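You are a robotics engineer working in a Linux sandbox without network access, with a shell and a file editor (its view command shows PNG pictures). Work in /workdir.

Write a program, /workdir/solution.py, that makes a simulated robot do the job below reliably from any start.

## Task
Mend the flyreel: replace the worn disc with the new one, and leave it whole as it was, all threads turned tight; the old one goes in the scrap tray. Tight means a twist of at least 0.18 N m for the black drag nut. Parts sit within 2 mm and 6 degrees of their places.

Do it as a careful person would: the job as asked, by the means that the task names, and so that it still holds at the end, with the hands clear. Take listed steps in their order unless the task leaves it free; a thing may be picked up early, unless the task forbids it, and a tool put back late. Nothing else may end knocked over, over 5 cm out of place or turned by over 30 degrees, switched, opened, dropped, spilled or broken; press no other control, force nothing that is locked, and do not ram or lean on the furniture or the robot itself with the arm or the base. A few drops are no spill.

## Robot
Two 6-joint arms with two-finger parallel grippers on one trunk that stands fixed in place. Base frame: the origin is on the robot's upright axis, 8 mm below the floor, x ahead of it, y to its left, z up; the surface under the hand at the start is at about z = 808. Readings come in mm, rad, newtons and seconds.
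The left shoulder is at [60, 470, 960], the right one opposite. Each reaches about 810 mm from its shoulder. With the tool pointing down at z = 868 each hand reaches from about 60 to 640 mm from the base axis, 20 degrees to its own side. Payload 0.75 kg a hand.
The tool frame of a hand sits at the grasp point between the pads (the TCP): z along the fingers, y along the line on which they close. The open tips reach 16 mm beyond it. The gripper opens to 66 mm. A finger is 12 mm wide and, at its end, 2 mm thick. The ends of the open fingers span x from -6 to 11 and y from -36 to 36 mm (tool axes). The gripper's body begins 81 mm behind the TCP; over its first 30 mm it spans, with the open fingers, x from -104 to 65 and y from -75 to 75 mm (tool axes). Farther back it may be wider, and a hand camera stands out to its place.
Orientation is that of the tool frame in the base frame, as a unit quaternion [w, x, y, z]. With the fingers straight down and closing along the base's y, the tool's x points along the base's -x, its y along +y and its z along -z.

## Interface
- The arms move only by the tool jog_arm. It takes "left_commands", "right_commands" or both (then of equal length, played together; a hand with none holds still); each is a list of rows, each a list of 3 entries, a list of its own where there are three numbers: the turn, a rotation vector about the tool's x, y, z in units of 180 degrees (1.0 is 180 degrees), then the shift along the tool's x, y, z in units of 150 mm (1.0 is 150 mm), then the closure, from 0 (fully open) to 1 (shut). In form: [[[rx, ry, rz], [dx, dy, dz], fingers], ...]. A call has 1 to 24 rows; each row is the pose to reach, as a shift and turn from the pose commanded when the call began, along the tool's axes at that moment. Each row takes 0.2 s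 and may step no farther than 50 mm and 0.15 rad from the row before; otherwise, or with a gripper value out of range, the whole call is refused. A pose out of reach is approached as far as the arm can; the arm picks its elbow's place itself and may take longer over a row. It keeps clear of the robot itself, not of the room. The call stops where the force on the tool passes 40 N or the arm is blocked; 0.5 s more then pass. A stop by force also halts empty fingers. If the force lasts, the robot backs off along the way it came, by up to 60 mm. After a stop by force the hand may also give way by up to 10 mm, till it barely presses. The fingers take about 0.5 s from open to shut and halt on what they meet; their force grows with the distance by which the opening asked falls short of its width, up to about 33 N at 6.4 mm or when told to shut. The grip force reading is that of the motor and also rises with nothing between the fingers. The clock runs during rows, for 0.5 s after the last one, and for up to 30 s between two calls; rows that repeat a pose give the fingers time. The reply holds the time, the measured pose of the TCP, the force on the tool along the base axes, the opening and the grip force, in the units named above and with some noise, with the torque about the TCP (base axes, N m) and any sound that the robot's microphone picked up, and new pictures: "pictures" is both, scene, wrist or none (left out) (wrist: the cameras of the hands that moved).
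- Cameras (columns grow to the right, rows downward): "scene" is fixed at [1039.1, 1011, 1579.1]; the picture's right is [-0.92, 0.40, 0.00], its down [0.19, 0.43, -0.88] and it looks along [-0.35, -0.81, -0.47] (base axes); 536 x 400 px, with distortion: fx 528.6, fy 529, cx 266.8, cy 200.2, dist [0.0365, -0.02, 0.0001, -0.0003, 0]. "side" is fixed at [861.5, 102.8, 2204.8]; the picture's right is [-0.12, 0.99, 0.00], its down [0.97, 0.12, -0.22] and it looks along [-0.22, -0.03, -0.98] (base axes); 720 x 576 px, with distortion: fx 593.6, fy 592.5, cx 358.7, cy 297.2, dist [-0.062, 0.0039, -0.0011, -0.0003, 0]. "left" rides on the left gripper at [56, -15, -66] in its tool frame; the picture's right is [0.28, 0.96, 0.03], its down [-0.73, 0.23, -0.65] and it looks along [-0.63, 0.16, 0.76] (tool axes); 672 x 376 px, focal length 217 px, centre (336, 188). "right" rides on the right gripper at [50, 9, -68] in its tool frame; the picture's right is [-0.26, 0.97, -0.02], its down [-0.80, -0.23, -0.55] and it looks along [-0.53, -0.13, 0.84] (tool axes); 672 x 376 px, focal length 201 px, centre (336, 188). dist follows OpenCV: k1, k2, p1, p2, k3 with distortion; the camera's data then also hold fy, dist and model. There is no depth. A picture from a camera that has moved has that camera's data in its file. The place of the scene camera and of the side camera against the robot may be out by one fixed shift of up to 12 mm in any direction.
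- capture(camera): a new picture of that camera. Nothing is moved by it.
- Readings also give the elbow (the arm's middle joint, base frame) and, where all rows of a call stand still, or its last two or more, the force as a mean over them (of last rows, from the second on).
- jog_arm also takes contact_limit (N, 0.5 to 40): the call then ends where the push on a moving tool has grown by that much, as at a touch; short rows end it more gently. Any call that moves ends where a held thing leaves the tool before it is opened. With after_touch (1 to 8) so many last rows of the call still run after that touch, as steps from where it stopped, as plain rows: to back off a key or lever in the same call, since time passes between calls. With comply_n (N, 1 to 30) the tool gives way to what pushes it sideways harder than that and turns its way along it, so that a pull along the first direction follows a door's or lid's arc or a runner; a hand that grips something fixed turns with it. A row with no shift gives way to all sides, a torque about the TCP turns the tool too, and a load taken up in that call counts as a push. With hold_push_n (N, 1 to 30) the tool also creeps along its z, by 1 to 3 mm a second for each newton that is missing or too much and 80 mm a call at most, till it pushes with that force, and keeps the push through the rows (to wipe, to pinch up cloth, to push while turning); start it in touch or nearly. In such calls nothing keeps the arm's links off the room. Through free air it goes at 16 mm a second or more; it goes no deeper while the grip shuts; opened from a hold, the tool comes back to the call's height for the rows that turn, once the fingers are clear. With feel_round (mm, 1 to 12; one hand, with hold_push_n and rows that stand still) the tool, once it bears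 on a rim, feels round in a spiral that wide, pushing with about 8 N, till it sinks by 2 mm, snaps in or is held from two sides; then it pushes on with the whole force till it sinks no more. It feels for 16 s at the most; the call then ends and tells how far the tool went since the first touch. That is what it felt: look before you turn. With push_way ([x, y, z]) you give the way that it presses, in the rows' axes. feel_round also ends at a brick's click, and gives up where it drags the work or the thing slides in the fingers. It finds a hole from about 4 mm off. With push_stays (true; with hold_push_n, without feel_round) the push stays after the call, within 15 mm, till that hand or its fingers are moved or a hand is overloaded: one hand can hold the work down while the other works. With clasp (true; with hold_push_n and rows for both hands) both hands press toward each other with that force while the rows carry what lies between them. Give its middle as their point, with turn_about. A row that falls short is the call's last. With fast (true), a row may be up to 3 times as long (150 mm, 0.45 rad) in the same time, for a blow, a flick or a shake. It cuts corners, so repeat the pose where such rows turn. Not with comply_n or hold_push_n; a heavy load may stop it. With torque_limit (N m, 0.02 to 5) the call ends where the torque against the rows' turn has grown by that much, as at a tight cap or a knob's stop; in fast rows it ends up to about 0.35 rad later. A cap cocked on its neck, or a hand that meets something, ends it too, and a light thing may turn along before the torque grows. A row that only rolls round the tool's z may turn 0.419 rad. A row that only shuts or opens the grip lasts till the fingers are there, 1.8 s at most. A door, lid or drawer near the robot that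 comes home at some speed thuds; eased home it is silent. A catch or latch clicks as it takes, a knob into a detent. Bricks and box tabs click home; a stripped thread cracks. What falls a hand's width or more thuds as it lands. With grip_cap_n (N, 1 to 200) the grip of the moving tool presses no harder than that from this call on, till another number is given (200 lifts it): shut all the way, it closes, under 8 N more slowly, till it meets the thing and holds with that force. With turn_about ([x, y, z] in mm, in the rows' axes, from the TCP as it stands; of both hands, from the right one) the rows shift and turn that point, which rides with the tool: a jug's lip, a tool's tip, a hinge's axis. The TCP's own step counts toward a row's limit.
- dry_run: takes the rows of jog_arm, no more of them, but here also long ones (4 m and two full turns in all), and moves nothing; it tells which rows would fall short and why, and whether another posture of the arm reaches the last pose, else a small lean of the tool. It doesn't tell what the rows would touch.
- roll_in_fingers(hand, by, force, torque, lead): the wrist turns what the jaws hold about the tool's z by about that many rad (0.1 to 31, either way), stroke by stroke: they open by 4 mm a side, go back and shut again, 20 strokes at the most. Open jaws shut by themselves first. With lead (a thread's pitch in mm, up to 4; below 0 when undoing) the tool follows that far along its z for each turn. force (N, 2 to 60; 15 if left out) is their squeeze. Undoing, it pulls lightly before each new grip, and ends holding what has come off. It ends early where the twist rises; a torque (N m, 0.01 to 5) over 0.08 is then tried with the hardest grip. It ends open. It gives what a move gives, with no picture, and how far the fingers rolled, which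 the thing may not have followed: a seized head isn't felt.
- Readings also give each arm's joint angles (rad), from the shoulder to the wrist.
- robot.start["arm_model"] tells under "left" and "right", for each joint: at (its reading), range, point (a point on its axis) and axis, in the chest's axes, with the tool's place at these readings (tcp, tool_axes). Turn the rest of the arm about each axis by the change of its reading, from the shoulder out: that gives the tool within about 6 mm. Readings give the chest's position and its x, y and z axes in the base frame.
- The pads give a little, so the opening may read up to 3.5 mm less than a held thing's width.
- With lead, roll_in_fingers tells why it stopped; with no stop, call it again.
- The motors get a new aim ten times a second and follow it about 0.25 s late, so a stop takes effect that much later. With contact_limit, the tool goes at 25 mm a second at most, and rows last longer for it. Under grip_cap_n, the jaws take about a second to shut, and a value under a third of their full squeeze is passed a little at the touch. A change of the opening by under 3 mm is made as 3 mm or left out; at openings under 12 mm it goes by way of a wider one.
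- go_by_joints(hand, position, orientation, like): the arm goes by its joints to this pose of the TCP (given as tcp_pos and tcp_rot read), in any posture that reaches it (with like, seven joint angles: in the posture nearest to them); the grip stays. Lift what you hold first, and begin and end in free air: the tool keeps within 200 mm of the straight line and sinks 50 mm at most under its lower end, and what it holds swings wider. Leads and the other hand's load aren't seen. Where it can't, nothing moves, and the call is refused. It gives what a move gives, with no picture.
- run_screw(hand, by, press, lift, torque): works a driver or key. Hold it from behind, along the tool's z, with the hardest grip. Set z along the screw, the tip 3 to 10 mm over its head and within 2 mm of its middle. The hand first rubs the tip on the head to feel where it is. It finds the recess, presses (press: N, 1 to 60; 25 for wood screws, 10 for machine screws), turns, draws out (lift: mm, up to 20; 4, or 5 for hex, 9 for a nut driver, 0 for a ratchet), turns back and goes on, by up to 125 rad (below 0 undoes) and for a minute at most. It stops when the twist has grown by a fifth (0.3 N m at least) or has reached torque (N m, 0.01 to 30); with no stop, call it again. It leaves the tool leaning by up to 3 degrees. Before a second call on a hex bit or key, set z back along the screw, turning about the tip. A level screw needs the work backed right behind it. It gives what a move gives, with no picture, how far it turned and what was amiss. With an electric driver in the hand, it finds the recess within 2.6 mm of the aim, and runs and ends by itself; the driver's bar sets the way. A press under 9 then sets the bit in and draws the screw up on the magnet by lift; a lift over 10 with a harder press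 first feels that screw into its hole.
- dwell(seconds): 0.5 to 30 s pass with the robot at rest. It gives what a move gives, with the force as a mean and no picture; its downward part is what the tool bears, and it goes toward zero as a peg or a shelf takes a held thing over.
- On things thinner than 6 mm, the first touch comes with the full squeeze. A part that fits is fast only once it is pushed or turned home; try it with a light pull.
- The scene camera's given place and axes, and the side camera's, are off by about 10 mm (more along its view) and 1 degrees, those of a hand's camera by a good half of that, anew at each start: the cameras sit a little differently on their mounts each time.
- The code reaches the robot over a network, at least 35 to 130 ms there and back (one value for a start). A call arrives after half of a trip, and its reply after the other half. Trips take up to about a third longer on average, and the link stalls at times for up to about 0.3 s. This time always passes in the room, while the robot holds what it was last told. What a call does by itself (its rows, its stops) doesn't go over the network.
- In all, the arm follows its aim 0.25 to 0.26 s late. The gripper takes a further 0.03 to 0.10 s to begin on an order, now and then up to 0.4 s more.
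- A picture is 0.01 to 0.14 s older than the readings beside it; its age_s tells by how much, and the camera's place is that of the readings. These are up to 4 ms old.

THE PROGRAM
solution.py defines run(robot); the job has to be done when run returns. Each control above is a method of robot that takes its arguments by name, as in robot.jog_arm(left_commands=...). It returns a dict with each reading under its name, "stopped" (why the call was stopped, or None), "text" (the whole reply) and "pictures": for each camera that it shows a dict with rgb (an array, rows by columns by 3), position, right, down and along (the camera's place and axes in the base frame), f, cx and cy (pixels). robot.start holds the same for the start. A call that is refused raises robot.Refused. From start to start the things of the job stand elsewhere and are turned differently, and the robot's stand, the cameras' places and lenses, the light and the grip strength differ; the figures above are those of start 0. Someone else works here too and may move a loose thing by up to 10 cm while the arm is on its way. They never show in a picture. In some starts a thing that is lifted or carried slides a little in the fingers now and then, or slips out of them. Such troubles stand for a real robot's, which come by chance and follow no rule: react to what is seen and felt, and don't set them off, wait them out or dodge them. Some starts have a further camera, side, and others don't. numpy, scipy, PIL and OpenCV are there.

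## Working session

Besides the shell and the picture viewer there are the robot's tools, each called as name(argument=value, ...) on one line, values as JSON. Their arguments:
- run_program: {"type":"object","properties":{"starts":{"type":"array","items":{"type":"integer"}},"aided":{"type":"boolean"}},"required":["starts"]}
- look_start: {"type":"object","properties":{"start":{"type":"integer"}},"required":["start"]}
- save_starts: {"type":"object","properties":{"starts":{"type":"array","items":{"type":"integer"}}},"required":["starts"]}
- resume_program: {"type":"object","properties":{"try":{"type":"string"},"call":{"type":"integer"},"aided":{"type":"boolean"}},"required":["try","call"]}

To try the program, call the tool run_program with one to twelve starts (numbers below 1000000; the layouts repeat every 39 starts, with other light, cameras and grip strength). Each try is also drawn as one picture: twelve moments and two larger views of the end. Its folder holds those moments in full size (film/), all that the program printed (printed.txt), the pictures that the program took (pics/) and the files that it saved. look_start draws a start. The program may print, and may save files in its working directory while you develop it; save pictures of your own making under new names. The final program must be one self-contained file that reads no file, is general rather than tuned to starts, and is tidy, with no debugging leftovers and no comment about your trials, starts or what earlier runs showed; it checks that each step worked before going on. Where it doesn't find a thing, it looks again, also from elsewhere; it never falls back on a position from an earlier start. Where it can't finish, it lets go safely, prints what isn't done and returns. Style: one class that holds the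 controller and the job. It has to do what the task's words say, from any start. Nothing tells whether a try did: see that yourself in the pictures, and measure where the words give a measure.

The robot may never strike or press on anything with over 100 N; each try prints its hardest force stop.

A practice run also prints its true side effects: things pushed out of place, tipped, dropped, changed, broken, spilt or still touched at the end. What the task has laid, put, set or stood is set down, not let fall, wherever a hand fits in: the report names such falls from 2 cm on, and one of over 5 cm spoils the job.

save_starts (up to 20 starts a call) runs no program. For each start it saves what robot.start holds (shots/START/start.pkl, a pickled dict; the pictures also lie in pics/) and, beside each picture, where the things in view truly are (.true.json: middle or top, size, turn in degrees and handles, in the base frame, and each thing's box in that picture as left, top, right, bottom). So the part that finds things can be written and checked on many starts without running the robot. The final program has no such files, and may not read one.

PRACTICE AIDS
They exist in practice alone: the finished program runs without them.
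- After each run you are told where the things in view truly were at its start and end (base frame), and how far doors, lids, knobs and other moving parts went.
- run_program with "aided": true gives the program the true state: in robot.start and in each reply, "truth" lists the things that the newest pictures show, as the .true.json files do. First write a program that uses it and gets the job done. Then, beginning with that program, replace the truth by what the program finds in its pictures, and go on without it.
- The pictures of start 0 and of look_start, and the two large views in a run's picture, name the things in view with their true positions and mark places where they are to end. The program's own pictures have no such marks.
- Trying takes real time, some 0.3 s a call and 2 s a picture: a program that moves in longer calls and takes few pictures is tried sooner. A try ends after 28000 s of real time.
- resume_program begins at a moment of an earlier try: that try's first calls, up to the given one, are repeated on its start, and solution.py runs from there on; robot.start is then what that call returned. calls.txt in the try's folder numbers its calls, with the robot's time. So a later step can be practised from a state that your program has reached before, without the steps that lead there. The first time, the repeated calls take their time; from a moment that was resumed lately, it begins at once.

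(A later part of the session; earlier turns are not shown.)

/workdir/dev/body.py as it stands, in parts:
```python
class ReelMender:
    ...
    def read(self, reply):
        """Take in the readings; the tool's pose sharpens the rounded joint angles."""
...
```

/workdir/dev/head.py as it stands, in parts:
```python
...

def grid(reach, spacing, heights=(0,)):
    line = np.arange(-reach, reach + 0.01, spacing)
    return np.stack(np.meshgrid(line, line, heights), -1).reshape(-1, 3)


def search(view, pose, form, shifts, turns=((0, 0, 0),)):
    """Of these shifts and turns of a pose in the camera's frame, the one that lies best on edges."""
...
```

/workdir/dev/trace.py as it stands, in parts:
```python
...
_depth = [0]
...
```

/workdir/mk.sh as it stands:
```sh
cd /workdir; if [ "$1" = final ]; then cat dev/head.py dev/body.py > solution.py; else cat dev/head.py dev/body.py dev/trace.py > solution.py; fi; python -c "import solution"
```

```bash
cd /workdir && cat dev/body.py
```

```text
class ReelMender:
    """Drives the two arms and does the job."""

    def __init__(self, robot):
        self.robot = robot
        self.arms = [self.make_arm("left", 1), self.make_arm("right", -1)]
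        self.read(robot.start)
        for arm in self.arms:
            arm.mount = arm.given_mount = inv(arm.pose) @ make_view(robot.start["pictures"][arm.name]).pose
        self.main = None  # the arm that works on the reel
        self.bench = 800.0  # height of the bench, rough until the cameras are calibrated
        self.reel = self.reel_home = None  # the foot of the spindle: now, and as it was found
        self.tray = None
        self.spool, self.nut = Bag(name="spool", pose=None), Bag(name="drag nut", pose=None)
        self.worn, self.new = Bag(name="worn disc", pose=None), Bag(name="new disc", pose=None)
        self.parts = [self.spool, self.nut, self.worn, self.new]
        self.set_scale(1.02)

    def make_arm(self, name, side):
        model, chest = self.robot.start["arm_model"][name], np.array(self.robot.start["chest position"])
        axes, points = np.array(model["axis"])[JOINTS], np.array(model["point"])[JOINTS] + chest
        return Bag(name=name, side=side, at=np.array(model["at"])[JOINTS], points=points, shoulder=points[1],
                   axes=axes / norm(axes, axis=1, keepdims=True),
                   home=frame(model["tcp"] + chest, square_axes(model["tool_axes"])),
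                   offset=np.zeros(6),  # true joint angles less their readings
                   play=np.array([2, 10, 5, 2, 2, 2]) * 1e-3,  # how far a moving joint trails its aim
                   lag=np.zeros(6),  # the joints' aims less their readings
                   closure=0.0, held=None, views=[], sightings=[], fingers=None)

    def set_scale(self, scale):
        """Size the parts: outer radius, height, width and TCP height of the grip, height of the seat."""
        self.scale = scale
        disc = (disc_shape, 34, 16, 20, 20.8, 4, 3.5, (32.3, 16.1))
        sizes = [(spool_shape, 45.5, 46, 30.4, 45, 9, 27.7, (45.3,)), (nut_shape, 13.5, 18.2, 26, 22, 52.6, 13, (14,)), disc, disc]
        for part, (form, *lengths, rings) in zip(self.parts, sizes):
            part.radius, part.height, part.width, part.grasp, part.seat, part.ring_height = scale * np.array(lengths)
            part.form, part.rings = form(scale), scale * np.array(rings)

    # ------------------------------------------------------------ motion

    def read(self, reply):
        """Take in the readings; the tool's pose sharpens the rounded joint angles."""
        self.reply = reply
        weight = 1 / np.repeat([0.08, 0.001], 3)
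        for arm in self.arms:
            joints = np.array(reply[arm.name + "_joint angles"])[JOINTS]
            pose, jacobian = forward(arm, joints)
            axes = Rotation.from_quat(np.roll(reply[arm.name + "_tcp_rot"], -1)).as_matrix()
            error, jacobian = weight * gap(pose, frame(reply[arm.name + "_tcp_pos"], axes)), weight[:, None] * jacobian
            arm.joints = joints + np.linalg.solve(jacobian.T @ jacobian + np.eye(6) / 5e-4 ** 2, jacobian.T @ error)
            arm.pose = forward(arm, arm.joints + arm.offset)[0]
            arm.width = reply[arm.name + "_width"]

    def jog(self, arm, motions, **options):
        """Play rows of shifts and turns; False if the call was cut short."""
        rows = [[list(motion[3:] / np.pi), list(motion[:3] / 150), arm.closure] for motion in motions]
        self.read(self.robot.jog_arm(**{arm.name + "_commands": rows}, **options))
        stopped = self.reply["stopped"] or ""
        if stopped:
            arm.lag = np.zeros(6)
        if arm.held and ("left the tool" in stopped or arm.width < arm.held.width / 2):
            part, arm.held = arm.held, None
            part.pose = arm.pose @ part.in_hand
            raise InterruptedError(f"the {part.name} slipped out of the fingers")
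        return not stopped

    def follow(self, arm, path, touch=False):
        """Go through joint angles, with each aim led by the joint's play."""
        start = last = arm.joints
        origin, lag, motions = inv(forward(arm, start + arm.lag)[0]), arm.lag.clip(-arm.play, arm.play), []
        for joints in path:
            lag, last = np.where(np.abs(joints - last) > 3e-4, np.sign(joints - last) * arm.play, lag), joints
            motions.append(twist(origin @ forward(arm, joints + lag)[0]))
        if not self.jog(arm, motions):
            return False
        arm.lag = last + lag - arm.joints
        if not touch:
            moved = (arm.joints - start) * np.sign(lag) > 0.0015
            arm.lag = np.where(moved, np.sign(lag) * arm.play, arm.lag.clip(-arm.play, arm.play))
        return True

    def move(self, arm, goal, pace=25.0, touch=False):
        """Go in a straight line, by pace mm a row."""
        start, origin = arm.joints + arm.offset, arm.pose[:3, 3]
        heading = bearing(goal[:3, 3] - arm.shoulder)
        swing = wrap(heading - bearing(origin - arm.shoulder)) * arm.axes[0, 2]
        end = inverse(arm, goal, np.r_[start[0] + swing, start[1:5], wrap(bearing(-goal[:, 0]) - heading) * self.spin(arm)])
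        count = int(np.ceil(max(norm(goal[:3, 3] - origin) / pace, (norm(end[3:] - start[3:]) + abs(swing)) / 0.12,
                                norm(gap(arm.pose, goal)[3:]) / 0.09, 1)))
        path = []
        for share in np.arange(1, count + 1) / count:
            joints = start + share * (end - start)
            pose = frame(origin + share * (goal[:3, 3] - origin), forward(arm, joints)[0][:3, :3])
            path.append(inverse(arm, pose, joints) - arm.offset)
        return all(self.follow(arm, path[k:k + 24], touch) for k in range(0, count, 24))

    @staticmethod
    def spin(arm):
        """1 if the last joint turns a hand that points down anticlockwise, else -1."""
        return -np.sign(arm.axes[5] @ arm.home[:3, 2])

    def settle(self, arm, goal, across=0.9, along=2.0, tries=6):
        """Close in on a pose, by the wrist where that will do, since it sticks least."""
        def near(error, share=1.0):
            return norm(error[:2]) < across * share ** 3 and abs(error[2]) < along * share and norm(error[3:]) < 0.025 * share

        for _ in range(tries):
            error = gap(arm.pose, goal)
            if near(error):
                break
            if norm(error[:3]) > 10 or norm(error[3:]) > 0.06:
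                self.move(arm, goal, 10)
                continue
            for frozen in ((0, 1, 2), (1, 2), (1,), ()):
                joints = inverse(arm, goal, arm.joints + arm.offset, frozen, 40)
                if near(gap(forward(arm, joints)[0], goal), 0.8):
                    break
            self.follow(arm, [arm.joints + 0.75 * (joints - arm.offset - arm.joints)])

    def lower(self, arm, goal):
        """Go down to a pose or onto what is in the way; returns the height that is left."""
        for push in (2, 5, 9):
            self.move(arm, raised(goal, -push), 5, touch=True)
            if arm.pose[2, 3] < goal[2, 3] + 1.2:
                break
        return arm.pose[2, 3] - goal[2, 3]

    def rise(self, arm, height):
        """Go straight up till the TCP is that high; at the end of its reach the hand draws in."""
        goal = raised(arm.pose, height + 3 - arm.pose[2, 3])
        while stretch(arm, goal) > REACH + 11:
            goal[:2, 3] += 0.002 * (arm.shoulder - goal[:3, 3])[:2]
        for _ in range(3):
            if arm.pose[2, 3] < height - 2:
                self.move(arm, goal, 8)

    def travel(self, arm, goal):
        """Go to a pose over the top of all that lies between."""
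        start, way = arm.pose[:2, 3], (goal - arm.pose)[:2, 3]
        things = [(part.pose, part.radius, part.height) for part in self.parts if part.pose is not None and part is not arm.held]
        top = self.bench + 36
        for pose, radius, height in things + [(self.reel, 5, SPINDLE * self.scale)] * (self.reel is not None):
            nearest = start + way * np.clip((pose[:2, 3] - start) @ way / (way @ way + 1e-9), 0, 1)
            if norm(pose[:2, 3] - nearest) < radius + 60:
                top = max(top, pose[2, 3] + height)
        height = top + 11 + (norm(arm.held.in_hand[:3, 3]) if arm.held else TIP + 8)
        self.rise(arm, height)
        over = raised(goal, max(height - goal[2, 3], 0))
        if not (self.move(arm, over) or self.move(arm, over, 10)):
            raise InterruptedError(f"the {arm.name} arm was stopped on its way")
        if height > goal[2, 3] + 2:
            self.settle(arm, over, 3, 8)
            self.move(arm, goal, 10)

    def roll(self, arm, angle, pace=0.35, **options):
        """Turn the last joint alone, anticlockwise as seen from above; False if cut short."""
        count = int(np.ceil(abs(angle) / pace))
        return all(self.jog(arm, [np.r_[0, 0, 0, 0, 0, -angle * k / count] for k in range(1, min(count - done, 24) + 1)], **options)
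                   for done in range(0, count, 24))

    def wrist(self, arm):
        return arm.joints[5] * self.spin(arm)

    def grip(self, arm, width):
        """Set the opening, after taking the strain out of the joints."""
        slack = twist(inv(forward(arm, arm.joints + arm.lag)[0]) @ forward(arm, arm.joints)[0])
        arm.lag = np.zeros(6)
        self.jog(arm, [slack])
        arm.held, arm.closure = None, float(np.clip(1 - width / 66, 0, 1))
        self.jog(arm, [np.zeros(6)] * 2)

    def park(self, arm):
        goal = frame([230, 400 * arm.side, self.bench + 270], DOWN)
        if norm(gap(arm.pose, goal)[:3]) > 40:
            self.travel(arm, goal)

    def call_in(self, arm):
        """Make room for an arm."""
        self.park(self.arms[arm is self.arms[0]])

    def measure_play(self, arm):
        """Swing the joints to and fro to learn how far friction holds them back."""
        swing, lost = np.array([0.025, -0.055, 0.05, 0.04, -0.04, 0.04]), []
        play, arm.play = arm.play, np.zeros(6)
        for sign in (1, -1, 1, -1):
            start = arm.joints
            self.follow(arm, [start + sign * swing * share for share in (0.4, 0.7, 0.9, 1)])
            lost.append((start + sign * swing - arm.joints) * np.sign(sign * swing))
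        play[1:3] = 0.4 * np.median(lost[1:], 0)[1:3].clip(0.005, 0.05)
        arm.play = play

    # ------------------------------------------------------------ seeing

    def look(self, arm):
        view = make_view(self.robot.capture(camera=arm.name)["pictures"][arm.name])
        view.arm, view.joints = arm, inverse(arm, view.pose @ inv(arm.given_mount), arm.joints)
        view.pose = forward(arm, view.joints + arm.offset)[0] @ arm.mount
        mask_fingers(view, arm.mount, arm.width)
        return view

    def survey(self, arm, out=130):
        """Look over this arm's half of the bench from high up."""
        self.call_in(arm)
        arm.views = []
        for x, lean in ((250, 0.0), (350, 0.09), (400, 0.31)):
            self.travel(arm, frame([x, out * arm.side, self.bench + 280], rot([0, -lean, 0]) @ DOWN))
            if arm.closure:
                self.grip(arm, 66)
            arm.views.append(self.look(arm))
        arm.red_level = np.percentile(np.concatenate([redness(view.lab)[view.clear > 0] for view in arm.views]), 80) + 11

    @staticmethod
    def fit(view, form, pose, across, height, lean, turns=((0, 0, 0),)):
        """Fit a shape whose pose is known within these bounds."""
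        expected = inv(view.pose) @ pose
        heights = np.linspace(-height, height, 2 * int(height / 3) + 1) if height >= 3 else (0,)
        start = search(view, expected, form, grid(across, 1 if across < 6 else 1.5, heights), turns)
        found = refine(view, start, form, [across, across, height, lean, lean, 0.2], frame(expected[:3, 3], start[:3, :3]))
        found.relative, found.pose = found.pose, view.pose @ found.pose
        return found

    def find_knob(self, view, pose):
        """The spool's pose turned by whole holes so that its x points at the black crank knob."""
        poses = [pose @ frame(axes=rot(k * np.pi / 6 * UP)) for k in range(12)]
        places = pixels(view, np.array([apply(inv(view.pose) @ p, self.scale * circle(2, 35, 6, 37.6)[:, :3]) for p in poses]))
        colours = sample(view.lab, places).mean(1)
        shade = colours[:, 0] + norm(colours[:, 1:], axis=1) + 200 * (sample(view.clear, places).min(1) < 0.9)
        return poses[shade.argmin()] if shade.min() < 50 else pose

    def scan(self, views, part, height):
        """The best match for a part that lies anywhere in these views at about that height."""
        turns = np.outer(np.radians(np.arange(-15, 15, 5)) if part is self.spool else [0], UP)
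        others = [other.pose for other in self.parts if other is not part and other.pose is not None and other.width == part.width]
        best = Bag(merit=0.55, pose=None)
        for view in views:
            for place in round_things(view, height + part.ring_height, part.rings, 4):
                found = self.fit(view, part.form, frame([*place, height]), 6, 1 if part is self.nut else 10, 0.03, turns)
                found.merit, found.view = found.share * min(1, found.seen / 0.8), view
                if found.merit > best.merit and all(norm(other[:2, 3] - place) > 30 for other in others):
                    best = found
        if part is self.spool and best.pose is not None:
            return self.find_knob(best.view, best.pose)
        return best.pose

    def hunt(self, part):
        """Search the whole bench for a part."""
        for out in (None, 130, 20, 260):
            for arm in self.arms if out else ():
                self.survey(arm, out)
            pose = self.scan(self.arms[0].views + self.arms[1].views, part, self.bench + 5)
            if pose is not None and (out or part.pose is None):
                part.pose = pose
                return
        raise RuntimeError(f"the {part.name} is nowhere to be seen")

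    def hunt_tray(self):
        for out in (None, 130, 20, 260):
            for arm in self.arms if out else ():
                self.survey(arm, out)
            found = match_tray(self.arms[0].views + self.arms[1].views, self.bench)
            if found.share > 0.6 and found.seen > 0.7 and (out or self.tray is None):
                self.tray = found.pose
                return
        raise RuntimeError("the scrap tray is nowhere to be seen")

    def calibrate(self, arm):
        """Look at the spool from several sides, and at the fingers, to learn where camera and hand truly are."""
        self.call_in(arm)
        pictures = []
        for roll, lean, back, side in ((0, 0.35, 120, 0), (1, 0.26, 80, -25), (1.75, 0.44, 85, 0),
                                       (0, 0.52, 80, 30), (-0.9, 0.17, 72, 10), (-1.75, 0.35, 85, 0)):
            flange = apply(self.spool.pose, self.spool.ring_height * UP)
            poses = [posture(arm, flange, lean + more, roll * arm.side) @ frame([-8, -side * arm.side, -back - 60 * more])
< truncated lines 276-307 >
...zip(self.arms, values[:24].reshape(2, 12)):
                arm.offset, arm.mount = own[:6], arm.given_mount @ step(own[6:])
                for joints, relative, weight in arm.sightings:
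                    seen = forward(arm, joints + arm.offset)[0] @ arm.mount @ frame(relative[:3, 3] * self.scale, relative[:3, :3])
                    errors.append(weight @ twist(inv(seen) @ self.spool.pose))
                if arm.fingers:
                    errors.append(arm.fingers[1] @ twist(inv(arm.mount @ arm.fingers[0])))
            return np.concatenate(errors)

        misfit(least_squares(misfit, np.zeros(29), method="lm", max_nfev=150).x)
        self.set_scale(self.scale)
        self.read(self.reply)
        for view in self.arms[0].views + self.arms[1].views:
            view.pose = forward(view.arm, view.joints + view.arm.offset)[0] @ view.arm.mount

    def measure(self, view, part, across=9):
        """Renew a part's pose from a close view; False if it is not there."""
        turns = np.outer(np.radians([-10, -5, 0, 5, 10, 15]) if part is self.spool else [0], UP)
        height, lean = (0.3, 0.003) if part is self.nut else (4, 0.01)
        found = self.fit(view, part.form, part.pose, across, height, lean, turns)
        if found.share > 0.55 and found.seen > 0.4:
            part.pose = found.pose
            return True
        return False

    def hover(self, arm, point):
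        """Go over a point with the empty hand and look down."""
        self.call_in(arm)
        self.travel(arm, posture(arm, point, least_lean(arm, point)))
        return self.look(arm)

    def locate(self, arm, part):
        """Look at a part from close by; if it is not there, find it and return False."""
        level = part.pose[2, 3]
        if self.measure(self.hover(arm, part.pose[:3, 3] + (part.grasp + 50) * UP), part):
            return True
        pose = self.scan([self.hover(arm, np.r_[part.pose[:2, 3], self.bench + 190])], part, level)
        if pose is None:
            self.hunt(part)
        else:
            part.pose = pose
        return False

    def seated(self, part):
        """The pose of a part in its place on the spindle."""
        return raised(self.reel, part.seat)

    def on_spindle(self, part):
        return norm((part.pose - self.reel)[:2, 3]) < 9

    def gauge_nut(self, view):
        """The height of the nut on the spindle, as it would be on a reel of nominal size."""
        if not self.measure(view, self.spool):
            raise InterruptedError("the spool is not where it was")
        self.reel[:2, 3] = self.spool.pose[:2, 3]
        form = Bag(edges=self.nut.form.edges[:70], solids=self.nut.form.solids, silhouette=True)
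        middle = inv(view.pose) @ self.spool.pose @ frame((51 * self.scale - self.spool.seat) * UP)
        found = refine(view, search(view, middle, form, np.outer(np.arange(-5, 7, 0.5), UP)), form, [0.02, 0.02, 3, 1e-3, 1e-3, 1e-3])
        if found.share < 0.45:
            raise InterruptedError("the drag nut is not on the spindle")
        self.nut.pose = view.pose @ found.pose
        return ((inv(self.spool.pose) @ self.nut.pose)[2, 3] + self.spool.seat) / self.scale

    # ------------------------------------------------------------ handling

    def free_spot(self, part, arms, lean):
        """A place on the bare bench near the reel that these arms reach with no more than that lean."""
        rough = rough_cells(self.arms[0].views + self.arms[1].views, self.bench)
        rough |= (np.abs((MAP - self.tray[:2, 3]) @ self.tray[:2, :2]) < np.array(TRAY[:2]) / 2 + 6).all(2)
        for other in self.parts:
            if other is not part and other.pose is not None:
                rough |= norm(MAP - other.pose[:2, 3], axis=2) < max(other.radius, 25) + 6
        room = CELL * cv2.distanceTransform((~rough).astype(np.uint8), cv2.DIST_L2, 5) + 3
        _, areas = cv2.connectedComponents((room > 22).astype(np.uint8))
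        away = norm(MAP - self.reel[:2, 3], axis=2)
        spare = room - max(part.radius, 28)
        merit = 8 * np.minimum(spare, 16) - away
        usable = np.isin(areas, areas[(away < 140) & (areas > 0)]) & (spare > 2) & (away > 95)
        for arm in arms:
            needed = least_lean(arm, np.dstack([MAP, np.full(away.shape, self.bench + 80 + part.grasp)]))
            usable &= (needed <= lean) & (norm(MAP - arm.shoulder[:2], axis=2) > 280)
            merit -= 200 * needed
        if not usable.any():
            return None
        return np.r_[MAP[usable][merit[usable].argmax()], self.bench]

    def lean_for(self, arm, part, place):
        """The lean that lets an arm lift a part clear at a place."""
        over = np.r_[place[:2], self.reel[2, 3] + SPINDLE * self.scale + 12 + part.grasp]
        return least_lean(arm, over, REACH + 10 * (part is self.nut))

    def grasp(self, arm, part, lean, roll=0.0):
        """From over a part, take it between the fingers."""
        self.grip(arm, part.width + 14)
        goal = posture(arm, apply(part.pose, (part.grasp + 6 * lean) * UP), lean, roll)
        self.move(arm, raised(goal, 20), 12)
        self.settle(arm, raised(goal, 20), 1.5, 4)
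        if not (part is self.nut and self.on_spindle(part) or self.measure(self.look(arm), part, 4)):
            raise InterruptedError(f"the {part.name} is no longer under the hand")
        goal[:3, 3] = apply(part.pose, (part.grasp + 6 * lean) * UP)
        goal[:2, 3] -= 9 * goal[:2, 2]
        self.move(arm, goal, 6)
        self.settle(arm, goal, 1.2, 1.6, 4)
        self.grip(arm, 0)
        if abs(arm.width - part.width + 0.8) > 2.4:
            raise InterruptedError(f"the fingers missed the {part.name}")
        self.take_hold(arm, part)

    def take_hold(self, arm, part):
        """Note how a part that still stands on its support sits in the shut fingers."""
        pose = inv(arm.pose) @ part.pose
        pose[1, 3] = 0
        part.pose = arm.pose @ pose
        self.measure(self.look(arm), part, 3)
        arm.held, part.in_hand = part, inv(arm.pose) @ part.pose
        part.heading = bearing(part.pose[:, 0]) - bearing(part.pose[:3, 3] - arm.shoulder)

    def check_hold(self, arm):
        """See whether the held part has slid in the fingers."""
        part, view = arm.held, self.look(arm)
        height, lean = (0.4, 0.005) if part is self.nut else (2, 0.02)
        found = self.fit(view, part.form, arm.pose @ part.in_hand, 1, height, lean)
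        if found.share < 0.5:
            raise InterruptedError(f"the {part.name} has slid in the fingers")
        part.in_hand = inv(arm.pose) @ found.pose
        return view

    def holding_at(self, arm, place):
        """The tool's pose that has the held part upright at a place."""
        yaw = bearing(place - arm.shoulder) + arm.held.heading
        return frame(place, rot(yaw * UP)) @ inv(arm.held.in_hand)

    def release(self, arm):
        part = arm.held
        part.pose = arm.pose @ part.in_hand
        part.pose = frame(part.pose[:3, 3], rot(bearing(part.pose[:, 0]) * UP))
        self.grip(arm, part.width + 14)

    def set_down(self, arm, place):
        """Stand the held part at a place."""
        self.travel(arm, self.holding_at(arm, place + 45 * UP))
        self.check_hold(arm)
        self.settle(arm, self.holding_at(arm, place + 30 * UP), 2, 6)
        if self.lower(arm, self.holding_at(arm, place)) > 6:
            raise InterruptedError(f"something is in the way under the {arm.held.name}")
        self.release(arm)

    def lay_in_tray(self, arm):
        """Set the held disc into the tray, wherever that stands by now."""
        for _ in range(4):
            self.travel(arm, self.holding_at(arm, self.tray[:3, 3] + 85 * UP))
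            found = match_tray([self.view_past_disc(arm)], self.bench, self.tray)
            if found.share > 0.7 and found.seen > 0.08 and norm(gap(self.tray, found.pose)[:2]) < 9:
                return self.set_down(arm, found.pose[:3, 3] + 4 * UP)
            raise InterruptedError("the tray has been moved")

    def view_past_disc(self, arm):
        view = self.check_hold(arm)
        rim = apply(inv(view.pose) @ arm.pose @ arm.held.in_hand, circle(arm.held.radius + 3, 0, 24)[:, :3])
        cv2.fillConvexPoly(view.clear, pixels(view, rim).round().astype(np.int32), 0)
        return view

    def thread_on(self, arm):
        """Slide the held part down the spindle, as far as it goes without turning."""
        part, tip = arm.held, SPINDLE * self.scale
        self.travel(arm, self.holding_at(arm, apply(self.reel, (tip + 12) * UP)))
        for miss in [np.zeros(3)] * 2 + list(circle(2.2, 0, 6)[:, :3]):
            view = self.check_hold(arm)
            if part is self.nut and self.measure(view, self.spool):
                self.reel[:2, 3] = self.spool.pose[:2, 3]
            foot = self.reel[:3, 3] + miss
            self.settle(arm, self.holding_at(arm, foot + (tip + 6) * UP), 0.8, 2.5)
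            entered = max(part.seat, tip - 16)
            if self.lower(arm, self.holding_at(arm, foot + entered * UP)) < 2:
                if part is self.nut or self.lower(arm, self.holding_at(arm, self.seated(part)[:3, 3])) < 3:
                    return self.release(arm)
            self.rise(arm, self.holding_at(arm, foot + (tip + 6) * UP)[2, 3])
        raise InterruptedError(f"the {part.name} does not go onto the spindle")

    # ------------------------------------------------------------ the nut's thread

    def grip_nut(self, roll):
        """With the open fingers round the nut, roll the wrist back and grip anew; returns the nut's height."""
        arm = self.main
        self.roll(arm, roll - self.wrist(arm))
        height = self.gauge_nut(self.look(arm))
        place = (self.nut.pose[:3, 3] + self.reel_home[:3, 3]) / 2
        place[2] = self.nut.pose[2, 3] + self.nut.grasp
        goal = posture(arm, place, least_lean(arm, place, REACH + 8), roll + arm.offset[5] * self.spin(arm))
        self.settle(arm, goal, 1.2, 2.2)
        self.grip(arm, 0)
        if abs(arm.width - self.nut.width + 0.8) > 2.4:
            raise InterruptedError("the fingers missed the drag nut")
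        return height

    def reach_nut(self):
        """Bring the open fingers down round the nut on the spindle."""
        arm = self.main
        self.gauge_nut(self.hover(arm, self.seated(self.nut)[:3, 3] + 55 * UP))
        self.grip(arm, self.nut.width + 14)
        place = apply(self.nut.pose, self.nut.grasp * UP)
        self.settle(arm, posture(arm, place + 20 * UP, least_lean(arm, place + 20 * UP)), 1.5, 4)
        self.settle(arm, posture(arm, place, least_lean(arm, place, REACH + 8)), 1.5, 2.5)

    def unscrew(self):
        """Turn the nut till it rises no more."""
        arm, heights = self.main, []
        self.reach_nut()
        for _ in range(10):
            heights.append(self.grip_nut(-STROKE))
            self.roll(arm, 2 * STROKE)
            self.grip(arm, self.nut.width + 14)
            if len(heights) > 2 and heights[-1] - heights[-3] < 1.1 and heights[-1] > 51:
                return self.roll(arm, -STROKE)
        raise InterruptedError("the drag nut does not come loose")

    def twist_felt(self):
        """The torque against tightening."""
        readings = []
        for _ in range(3):
            self.read(self.robot.dwell(seconds=0.5))
            readings.append(self.reply[self.main.name + "_ft_torque"][2])
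        return np.mean(readings)

    def tighten(self):
        """Run the nut down and pull it tight."""
        arm = self.main
        self.reach_nut()
        for _ in range(12):
            height = self.grip_nut(STROKE)
            self.roll(arm, -2 * STROKE, 0.35 if height > NUT_HOME + 2 else 0.1, torque_limit=0.1)
            while self.wrist(arm) > 0.05 - STROKE:
                felt = self.twist_felt()
                if felt > TIGHT:
                    return self.grip(arm, self.nut.width + 14)
                self.roll(arm, -np.clip(1.3 * (TIGHT - felt), 0.04, 0.2))
            self.grip(arm, self.nut.width + 14)
        raise InterruptedError("the drag nut does not get tight")

    # ------------------------------------------------------------ the job

    def get_bearings(self):
        for arm in self.arms:
            self.survey(arm)
        self.hunt(self.spool)
        for arm in self.arms[::-1]:
            self.calibrate(arm)
        self.reel = raised(self.spool.pose, -self.spool.seat)
        self.reel_home, self.bench = self.reel.copy(), self.reel[2, 3] - JIG
        self.main = min(self.arms, key=lambda arm: norm(arm.shoulder - self.reel[:3, 3]))
        self.nut.pose, self.worn.pose = self.seated(self.nut), self.seated(self.worn)
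        self.hunt(self.new)
        self.hunt_tray()

    def carry(self, part, target):
        """One leg of a part's way to the "bench", the "tray" or the "reel"; True if it was the last."""
        def nearest(place):
            return min(self.arms, key=lambda arm: self.lean_for(arm, part, place))

        goal = {"tray": self.tray, "reel": self.reel, "bench": self.reel}[target][:3, 3]
        last = self.main if target != "tray" or self.lean_for(self.main, part, goal) < MOST_LEAN else nearest(goal)
        most = MOST_LEAN if target == "tray" else max(0.2, self.lean_for(last, part, goal))
        arm = self.main if self.on_spindle(part) else last if self.lean_for(last, part, part.pose[:3, 3]) < most + 0.03 else nearest(part.pose[:3, 3])
        direct = arm is last and self.lean_for(arm, part, part.pose[:3, 3]) < most + 0.03
        if target == "bench" or not direct:
            self.survey(arm)
            goal = self.free_spot(part, [arm, last], most)
        if not self.locate(arm, part):
            return False
        self.grasp(arm, part, max(self.lean_for(arm, part, part.pose[:3, 3]), self.lean_for(arm, part, goal)))
        if target == "bench" or not direct:
            self.set_down(arm, goal)
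        elif target == "tray":
            self.lay_in_tray(arm)
        else:
            self.thread_on(arm)
        return direct

    def bring(self, part, target):
        for _ in range(4):
            if self.carry(part, target):
                return
        raise RuntimeError

    def run(self):
        self.get_bearings()
        self.unscrew()
        self.bring(self.nut, "bench")
        self.bring(self.spool, "bench")
        self.bring(self.worn, "tray")
        view = self.hover(self.main, apply(self.reel, 95 * UP))
        self.reel[:2, 3] = self.fit(view, housing_shape(self.scale), self.reel, 6, 2, 0.003).pose[:2, 3]
        self.bring(self.new, "reel")
        self.locate(self.main, self.new); self.reel[:2, 3] = self.new.pose[:2, 3]
        self.bring(self.spool, "reel")
        self.locate(self.main, self.spool); self.reel[:2, 3] = self.spool.pose[:2, 3]
        self.bring(self.nut, "reel")
        self.tighten()
        self.park(self.main)


def run(robot):
    ReelMender(robot).run()
```

```bash
cd /workdir && cat dev/trace.py dev/common.py dev/t1.py dev/t2.py; ls runs | tail -30
```

```text
# ======== development tracing
import sys as _sys, pickle as _pickle, time as _time, traceback as _tb
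np.set_printoptions(suppress=True, linewidth=250, precision=1)
def _s(x):
    if isinstance(x, Bag):
        if hasattr(x, 'share'): return 'share %.2f seen %.2f %s tilt %.1f' % (x.share, x.seen, x.pose[:3, 3], np.degrees(tilt(x.pose)))
        return getattr(x, 'name', '.')
    if isinstance(x, np.ndarray): return str(x[:3, 3]) if x.shape == (4, 4) else str(x) if x.size < 7 else '..'
    if isinstance(x, (float, np.floating)): return '%.2f' % x
    if isinstance(x, (list, tuple)): return '..'
    return str(x)
_depth = [0]
def _wrap(name, before=False, after=None):
    f = getattr(ReelMender, name, None)
    if f is None: return
    static = isinstance(ReelMender.__dict__[name], staticmethod)
    def g(self, *a, **k):
        head = '%s%s(%s)' % (' ' * _depth[0], name, '' if name == 'fit' else ', '.join(map(_s, a)))
        if before: print('[%d %.0fs]' % (self.robot.n, self.reply['time']), head, flush=True)
        _depth[0] += 1
        try: r = f(*a, **k) if static else f(self, *a, **k)
        except Exception as e:
            if not getattr(e, 'told', 0): print('[%d]' % self.robot.n, head, '!!!', repr(e)); e.told = 1; _truth(self)
            raise
        finally: _depth[0] -= 1
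        if after or not before: print('[%d]' % self.robot.n, head, '->', _s(r), after(self, *a) if after else '')
        return r
    setattr(ReelMender, name, g)
def _truth(self, *a):
    if 'truth' not in self.robot.start: return ''
    o = []
    for t in self.robot.capture(camera='side').get('truth', []):
        if any(n in t['name'] for n in ('disc', 'gold', 'nut', 'fly reel', 'tray')) and 'centre' in t and 'tilt' in t:
            o.append('%s %d,%d,%d y%d t%d' % ((t['name'].split()[0 if 'disc' in t['name'] else -1],) + tuple(t['centre']) + (t['yaw'], t['tilt'])))
    print('      TRUE', '; '.join(o)); return ''
def _arm(self, arm, *a): return 'at %s w %.1f F %s' % (arm.pose[:3, 3], arm.width, self.reply[arm.name + '_ft_force'])
def _cal(self, *a): return 'scale %.3f spool %s ' % (self.scale, self.spool.pose[:3, 3]) + ' '.join('%s %s' % (np.degrees(x.offset), x.play[1:3] * 1e3) for x in self.arms)
for _n in ('carry', 'unscrew', 'tighten', 'recover', 'centre_reel'): _wrap(_n, True, _truth)
for _n in ('survey', 'hunt', 'hunt_tray', 'thread_on', 'set_down', 'lay_in_tray', 'locate', 'turn_over'): _wrap(_n, True)
for _n in ('fit', 'scan', 'free_spot', 'gauge_nut', 'twist_felt'): _wrap(_n)
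for _n in ('lower',): _wrap(_n, False, _arm)
_wrap('calibrate', False, _cal)
_wrap('grasp', True, lambda s, arm, part, *a: 'w %.1f in hand %s' % (arm.width, _s(part.in_hand)))
_wrap('check_hold', False, lambda s, arm: '%s %s' % (_s(arm.held.in_hand), np.degrees(arm.held.in_hand[:2, 2])))
_wrap('grip_nut', False, lambda s, *a: _arm(s, s.main) + ' lean %s' % np.degrees(s.main.pose[:2, 2]))
_mt = match_tray
def match_tray(*a):
    r = _mt(*a); print('   tray', _s(r)); return r
class _Rec:
    def __init__(s, robot): s._r = robot; s.start = robot.start; s.Refused = robot.Refused; s.log = [('start', {}, robot.start)]; s.n = 0
    def __getattr__(s, name):
        def f(**k):
            o = getattr(s._r, name)(**k); s.n += 1
            s.log.append((name, k, dict(o, pictures={c: dict(p, rgb=cv2.imencode('.png', p['rgb'])[1]) for c, p in (o.get('pictures') or {}).items() if c != 'side'})))
            ex = [l for l in o['text'].split('\n') if not l.startswith(('left_', 'right_', 'chest', 'time', 'taken', 'stopped'))]
            if ex or o['stopped']: print('[%d] ##' % s.n, name, o['stopped'], ex)
            return o
        return f
def run(robot):
    out = _sys.stdout; _sys.stdout = open('out.txt', 'w', buffering=1); robot = _Rec(robot); t0 = _time.time()
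    try: ReelMender(robot).run()
    except Exception: _tb.print_exc(file=_sys.stdout); print('CRASH', file=out)
    finally:
        print('real', _time.time() - t0, 'cpu', _time.process_time()); _pickle.dump(robot.log, open('log.pkl', 'wb'))
import pickle,json,glob,os,numpy as np,cv2
def load(s):
    d=pickle.load(open(f'/workdir/shots/{s}/start.pkl','rb'))
    th={}
    for f in glob.glob(f'/workdir/shots/{s}/pics/*.true.json'):
        for t in json.load(open(f))['things']:
            if 'centre' in t: th[t['name']]=t
    return d,th
def proj(p,X):
    X=np.atleast_2d(np.array(X,float))-p['position']
    x=X@p['right']/(X@p['along']);y=X@p['down']/(X@p['along'])
    if 'dist' in p and p['dist'] is not None:
        k=p['dist'];r2=x*x+y*y;g=1+k[0]*r2+k[1]*r2*r2+k[4]*r2**3
        x,y=x*g+2*k[2]*x*y+k[3]*(r2+2*x*x),y*g+k[2]*(r2+2*y*y)+2*k[3]*x*y
    return np.stack([p['cx']+p['f']*x,p['cy']+p.get('fy',p['f'])*y],1)
def sheet(ims,cols,name):
    h=max(i.shape[0] for i in ims);w=max(i.shape[1] for i in ims)
    rows=(len(ims)+cols-1)//cols
    S=np.zeros((rows*h,cols*w,3),np.uint8)
    for k,i in enumerate(ims):
        if i.ndim==2: i=np.dstack([i]*3)
        S[(k//cols)*h:(k//cols)*h+i.shape[0],(k%cols)*w:(k%cols)*w+i.shape[1]]=i
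    cv2.imwrite(name,S[:,:,::-1])
def crop(im,c,r,z):
    M=np.array([[z,0,z*(r-c[0])],[0,z,z*(r-c[1])]],float)
    return cv2.warpAffine(im,M,(int(2*r*z),int(2*r*z)),flags=cv2.INTER_CUBIC)
import sys;sys.path.insert(0,'/workdir/dev')
from head import *
from common import *
def survey(s):
    l=pickle.load(open(f'/workdir/runs/021_start{s}/log.pkl','rb'));vs=[]
    for i,(n,k,r) in enumerate(l):
        if n=='capture':
            h=k['camera'];v=make_view(r['pictures'][h]);p=l[i-1][2];q=p[h+'_tcp_rot']
            mask_fingers(v,inv(frame(p[h+'_tcp_pos'],Rotation.from_quat(q[1:]+q[:1]).as_matrix()))@v.pose,66);vs.append(v)
    return vs
rgb=lambda lab:(cv2.cvtColor(lab,cv2.COLOR_Lab2RGB)*255).astype(np.uint8)
if __name__=='__main__':
    o=[];m=[]
    for s in (2,8,16,17,23,25,28,36):
        vs=survey(s);c,k=top_view(vs,load(s)[1]['new disc']['foot_top_z'][0]);o.append((rgb(c)*k[...,None]).transpose(1,0,2)[::-1,::-1])
        if s in(2,17): m+=[np.where(v.clear[...,None]>.5,v.rgb,v.rgb//2+[0,0,110]).astype(np.uint8) for v in (vs[1],vs[4])]
    sheet(o,3,'v/a.png');sheet(m,2,'v/b.png')
from t1 import *
import time
np.set_printoptions(suppress=True,precision=2,linewidth=200)
o=[];m=[]
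for s in (2,8,16,17,23,25,28,36):
    vs=survey(s);t=load(s)[1];z=t['new disc']['foot_top_z'][0]
    T=lambda a:a.T[::-1,::-1][:,100:440]
    o.append(T(np.clip(rough_cells(vs,z)*6,0,255).astype(np.uint8)));o[-1]=np.dstack([o[-1]*(o[-1]<120),o[-1],o[-1]])
    r=match_tray(vs,z);m.append(cv2.applyColorMap(T(np.clip(np.nan_to_num(r)*4+40,0,255).astype(np.uint8)),cv2.COLORMAP_JET)[...,::-1])
    for name,h,radii,form in (('gold fly spool',(15,27.7),[46],spool_shape(1.02)),('new disc',(0,3.5),[33,16.4],disc_shape(1.02))):
        out=[];t0=time.time()
        for v in vs:
            for p in round_things(v,800+sum(h),radii,3):
                C=inv(v.pose)@frame([*p,800+h[0]]);C=search(v,C,form,grid(6,1.5,(-10,-5,0,5,10)),[(0,0,a) for a in np.radians(range(-15,15,5))] if h[0] else [(0,0,0)])
                f=refine(v,C,form,[10,10,10,.03,.03,.1]);out.append((round(float(f.share*min(1,f.seen/.8)),2),int(norm((v.pose@f.pose)[:2,3]-t[name]['centre'][:2]))))
        out.sort(reverse=True);print(s,name,[a for a in out if a[1]<35][:4],'false',[a for a in out if a[1]>=35][:3],'%.1f'%(time.time()-t0))
sheet(o+m,4,'v/a.png')
003_start0
004_start0
005_start0
005_start14
005_start4
006_start0
007_start0
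008_start0
009_start0
010_start0
011_start0
012_start0
013_start0
014_start0
015_start0
017_start0
018_start0
019_start0
020_start0
021_start16
021_start17
021_start2
021_start23
021_start25
021_start28
021_start36
021_start8
022_start0
```

```bash
cd /workdir && sed -n 266,322p dev/body.py; cat runs/022_start0/out.txt | cut -c1-200 | tail -30
```

```text
        raise RuntimeError("the scrap tray is nowhere to be seen")

    def calibrate(self, arm):
        """Look at the spool from several sides, and at the fingers, to learn where camera and hand truly are."""
        self.call_in(arm)
        pictures = []
        for roll, lean, back, side in ((0, 0.35, 120, 0), (1, 0.26, 80, -25), (1.75, 0.44, 85, 0),
                                       (0, 0.52, 80, 30), (-0.9, 0.17, 72, 10), (-1.75, 0.35, 85, 0)):
            flange = apply(self.spool.pose, self.spool.ring_height * UP)
            poses = [posture(arm, flange, lean + more, roll * arm.side) @ frame([-8, -side * arm.side, -back - 60 * more])
                     for more in np.arange(0, 0.6, 0.05)]
            self.move(arm, next((pose for pose in poses if stretch(arm, pose) < REACH - 10), poses[-1]))
            if not pictures:
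                self.measure_play(arm)
            view = self.look(arm)
            pictures.append(view.rgb)
            turns = np.outer(np.radians([-10, -5, 0, 5, 10]), UP)
            found = self.fit(view, self.spool.form, self.spool.pose, 15 if arm.sightings else 51, 12, 0.1, turns)
            found = self.fit(view, self.spool.form, found.pose, 3, 5, 0.1)
            if found.share > 0.6 and found.seen > 0.5:
                found.relative[:3, 3] /= self.scale
                arm.sightings.append((view.joints, found.relative, weights(found.information, np.repeat([0.3, 0.003], 3))))
                self.adjust()
        if len(arm.sightings) < 4:
            raise InterruptedError(f"the {arm.name} camera did not make out the spool")
        still = np.dstack([np.median(pictures, 0).max(2)] * 3)
        view = make_view(dict(self.robot.start["pictures"][arm.name], rgb=still))
        view.pose = arm.mount
        found = self.fit(view, finger_shape(), np.eye(4), 4, 6, 0.007)
        if found.share > 0.6:
            arm.fingers = (found.relative, weights(found.information, [0.3, 0.3, 0.5, 0.005, 0.005, 0.005]))
            self.adjust()

    def adjust(self):
        """Find the joints' offsets, the cameras' mounts and the spool's pose and size that suit all sightings."""
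        doubt = np.r_[[0.01, 0.008, 0.012, 0.03, 0.03, 0.06, 4, 4, 7, 0.007, 0.007, 0.007] * 2, 60, 60, 60, 0.3, 0.03]
        origin = frame(self.spool.pose[:3, 3], rot(bearing(self.spool.pose[:, 0]) * UP))

        def misfit(guess):
            values, errors = guess * doubt, [guess]
            self.spool.pose, self.scale = origin @ step(np.r_[values[24:27], 0, 0, values[27]]), 1.02 + values[28]
            for arm, own in zip(self.arms, values[:24].reshape(2, 12)):
                arm.offset, arm.mount = own[:6], arm.given_mount @ step(own[6:])
                for joints, relative, weight in arm.sightings:
                    seen = forward(arm, joints + arm.offset)[0] @ arm.mount @ frame(relative[:3, 3] * self.scale, relative[:3, :3])
                    errors.append(weight @ twist(inv(seen) @ self.spool.pose))
                if arm.fingers:
                    errors.append(arm.fingers[1] @ twist(inv(arm.mount @ arm.fingers[0])))
            return np.concatenate(errors)

        misfit(least_squares(misfit, np.zeros(29), method="lm", max_nfev=150).x)
        self.set_scale(self.scale)
        self.read(self.reply)
        for view in self.arms[0].views + self.arms[1].views:
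            view.pose = forward(view.arm, view.joints + view.arm.offset)[0] @ view.arm.mount

    def measure(self, view, part, across=9):
[20]  fit() !!! error("OpenCV(4.12.0) /io/opencv/modules/imgproc/src/imgwarp.cpp:1713: error: (-215:Assertion failed) dst.cols < SHRT_MAX && dst.rows < SHRT_MAX && src.cols < SHRT_MAX && src.rows < SH
      TRUE new 408,-153,817 y-52 t0; spool 427,38,846 y-2 t0; nut 427,38,872 y-47 t0; frame 434,38,843 y178 t0; tray 395,160,820 y-93 t0
Traceback (most recent call last):
  File "solution.py", line 1038, in run
    try: ReelMender(robot).run()
         ~~~~~~~~~~~~~~~~~~~~~^^
  File "solution.py", line 958, in run
    self.get_bearings()
    ~~~~~~~~~~~~~~~~~^^
  File "solution.py", line 919, in get_bearings
    self.calibrate(arm)
    ~~~~~~~~~~~~~~^^^^^
  File "solution.py", line 998, in g
    try: r = f(*a, **k) if static else f(self, *a, **k)
                                       ~^^^^^^^^^^^^^^^
  File "solution.py", line 649, in calibrate
    found = self.fit(view, self.spool.form, self.spool.pose, 15 if arm.sightings else 51, 12, 0.1, turns)
  File "solution.py", line 998, in g
    try: r = f(*a, **k) if static else f(self, *a, **k)
             ~^^^^^^^^^
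  File "solution.py", line 585, in fit
    start = search(view, expected, form, grid(across, 1 if across < 6 else 1.5, heights), turns)
  File "solution.py", line 259, in search
    found = sample(grain, pixels(view, (points + (shifts @ pose[:3, :3].T)[:, None]).astype(np.float32)))
  File "solution.py", line 205, in sample
    return cv2.remap(image, places[..., 0], places[..., 1], cv2.INTER_LINEAR)
           ~~~~~~~~~^^^^^^^^^^^^^^^^^^^^^^^^^^^^^^^^^^^^^^^^^^^^^^^^^^^^^^^^^
cv2.error: OpenCV(4.12.0) /io/opencv/modules/imgproc/src/imgwarp.cpp:1713: error: (-215:Assertion failed) dst.cols < SHRT_MAX && dst.rows < SHRT_MAX && src.cols < SHRT_MAX && src.rows < SHRT_MAX in fu

real 22.474442958831787 cpu 2.911100995
```

View /workdir/start0/pics/000_scene.png

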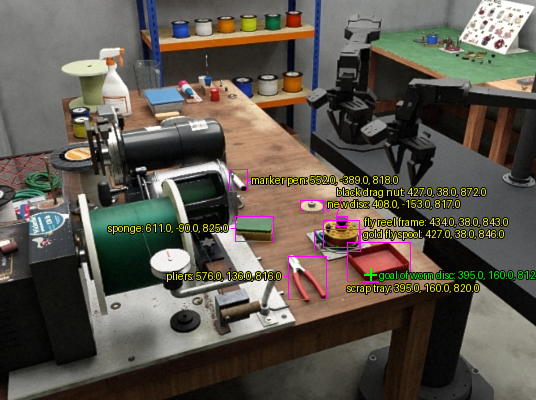

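```bash
cd /workdir && python - <<'E'
import re
h=open('dev/head.py').read()
h=h.replace('''def grid(reach, spacing, heights=(0,)):
    line = np.arange(-reach, reach + 0.01, spacing)
    return np.stack(np.meshgrid(line, line, heights), -1).reshape(-1, 3)
''','''def grid(across, height):
    """Shifts that fill these bounds, the sparser the wider they are."""
    line = np.linspace(-across, across, 2 * int(2.3 * np.sqrt(across)) + 1)
    heights = np.linspace(-height, height, 2 * int(height / 4) + 1) if height >= 4 else [0]
    return np.stack(np.meshgrid(line, line, heights), -1).reshape(-1, 3)
''')
open('dev/head.py','w').write(h)
b=open('dev/body.py').read()
b=b.replace('''        heights = np.linspace(-height, height, 2 * int(height / 3) + 1) if height >= 3 else (0,)
        start = search(view, expected, form, grid(across, 1 if across < 6 else 1.5, heights), turns)
''','''        start = search(view, expected, form, grid(across, height), turns)
''')
open('dev/body.py','w').write(b)
t=open('dev/trace.py').read()
t=t.replace("if not l.startswith(('left_', 'right_', 'chest', 'time', 'taken', 'stopped'))]","if not l.startswith(('left_', 'right_', 'chest', 'time', 'taken', 'stopped')) and 'joints allow' not in l]")
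t=t.replace("        if after or not before: print(","        if name == 'fit' and _quiet[0]: return r\n        if after or not before: print(")
t=t.replace("_depth = [0]","_depth = [0]; _quiet = [0]")
t=t.replace("        _depth[0] += 1\n","        _depth[0] += 1; _quiet[0] += name == 'scan'\n").replace("finally: _depth[0] -= 1","finally: _depth[0] -= 1; _quiet[0] -= name == 'scan'")
open('dev/trace.py','w').write(t)
E
sh mk.sh
```

```text
(no output)
```

run_program(starts=[0], aided=true)

```text
start 0: the program ran to its end; ended at 279 s after 204 calls; force stops 0; side effects: none; picture: runs/023_start0/film.png
truly, at the start (base frame, mm): new disc middle [408.0, -153.0, 817.0], turned -52.0 degrees; gold fly spool middle [427.0, 38.0, 846.0], turned -2.0 degrees; black drag nut middle [427.0, 38.0, 872.0], turned -47.0 degrees; scrap tray top [395.0, 160.0, 812.0], turned -93.0 degrees; scrap tray middle [395.0, 160.0, 820.0], turned -93.0 degrees; fly reel frame middle [434.0, 38.0, 843.0], turned 178.0 degrees; pliers middle [576.0, 136.0, 816.0], turned -95.0 degrees; sponge middle [611.0, -90.0, 825.0]; reel clicker button middle [693.0, -19.0, 1028.0], slid to -0.0 (shut 0.0, open 12.0); marker pen middle [552.0, -389.0, 818.0], turned -88.0 degrees; driver battery middle [679.0, -337.0, 839.0], turned -97.0 degrees
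truly, at the end (base frame, mm): new disc middle [408.0, -153.0, 817.0], turned -52.0 degrees; gold fly spool middle [322.0, -64.0, 832.0], turned -15.0 degrees; black drag nut middle [318.0, 40.0, 817.0], turned 101.0 degrees; worn disc middle [394.0, 165.0, 821.0], turned -174.0 degrees; scrap tray top [395.0, 160.0, 812.0], turned -93.0 degrees; fly reel frame middle [430.0, 40.0, 844.0], turned 175.0 degrees; sponge middle [611.0, -90.0, 825.0]; marker pen middle [552.0, -389.0, 818.0], turned -88.0 degrees; scrap tray middle [395.0, 160.0, 820.0], turned -93.0 degrees; driver battery middle [679.0, -337.0, 839.0], turned -97.0 degrees; reel clicker button middle [693.0, -19.0, 1028.0], slid to -0.0 (shut 0.0, open 12.0); pliers middle [576.0, 136.0, 816.0], turned -95.0 degrees; wing reel clamp middle [779.0, -107.0, 908.0], turned to 0.0 degrees (shut 0.0, open 90.0); power switch middle [590.0, -508.0, 899.0], turned to -0.0 degrees (shut 0.0, open 48.0); reel spool middle [790.0, -23.0, 985.0], turned to 0.0 degrees (shut 0.0, open 360.0); big game fishing reel middle [807.0, -23.0, 985.0], turned -92.0 degrees
truly, parts that move: reel clicker button slides from 0 (shut) to 12 (open) mm: -0 at the start, -0 to -0 on the way, -0 at the end; power switch turns from 0 (shut) to 48 (open) degrees: -0 at the start, -0 to -0 on the way, -0 at the end; take-up switch turns from 0 (shut) to 48 (open) degrees: -0 at the start, -0 to -0 on the way, -0 at the end; star reel clamp turns from 0 (shut) to 90 (open) degrees: 0 at the start, 0 to 0 on the way, 0 at the end; reel spool turns from 0 (shut) to 360 (open) degrees: 0 at the start, 0 to 0 on the way, 0 at the end; wing reel clamp turns from 0 (shut) to 90 (open) degrees: 0 at the start, 0 to 0 on the way, 0 at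 the end; drive motor slides from 0 (shut) to 30 (open) mm: 0 at the start, 0 to 0 on the way, 0 at the end
CRASH
```

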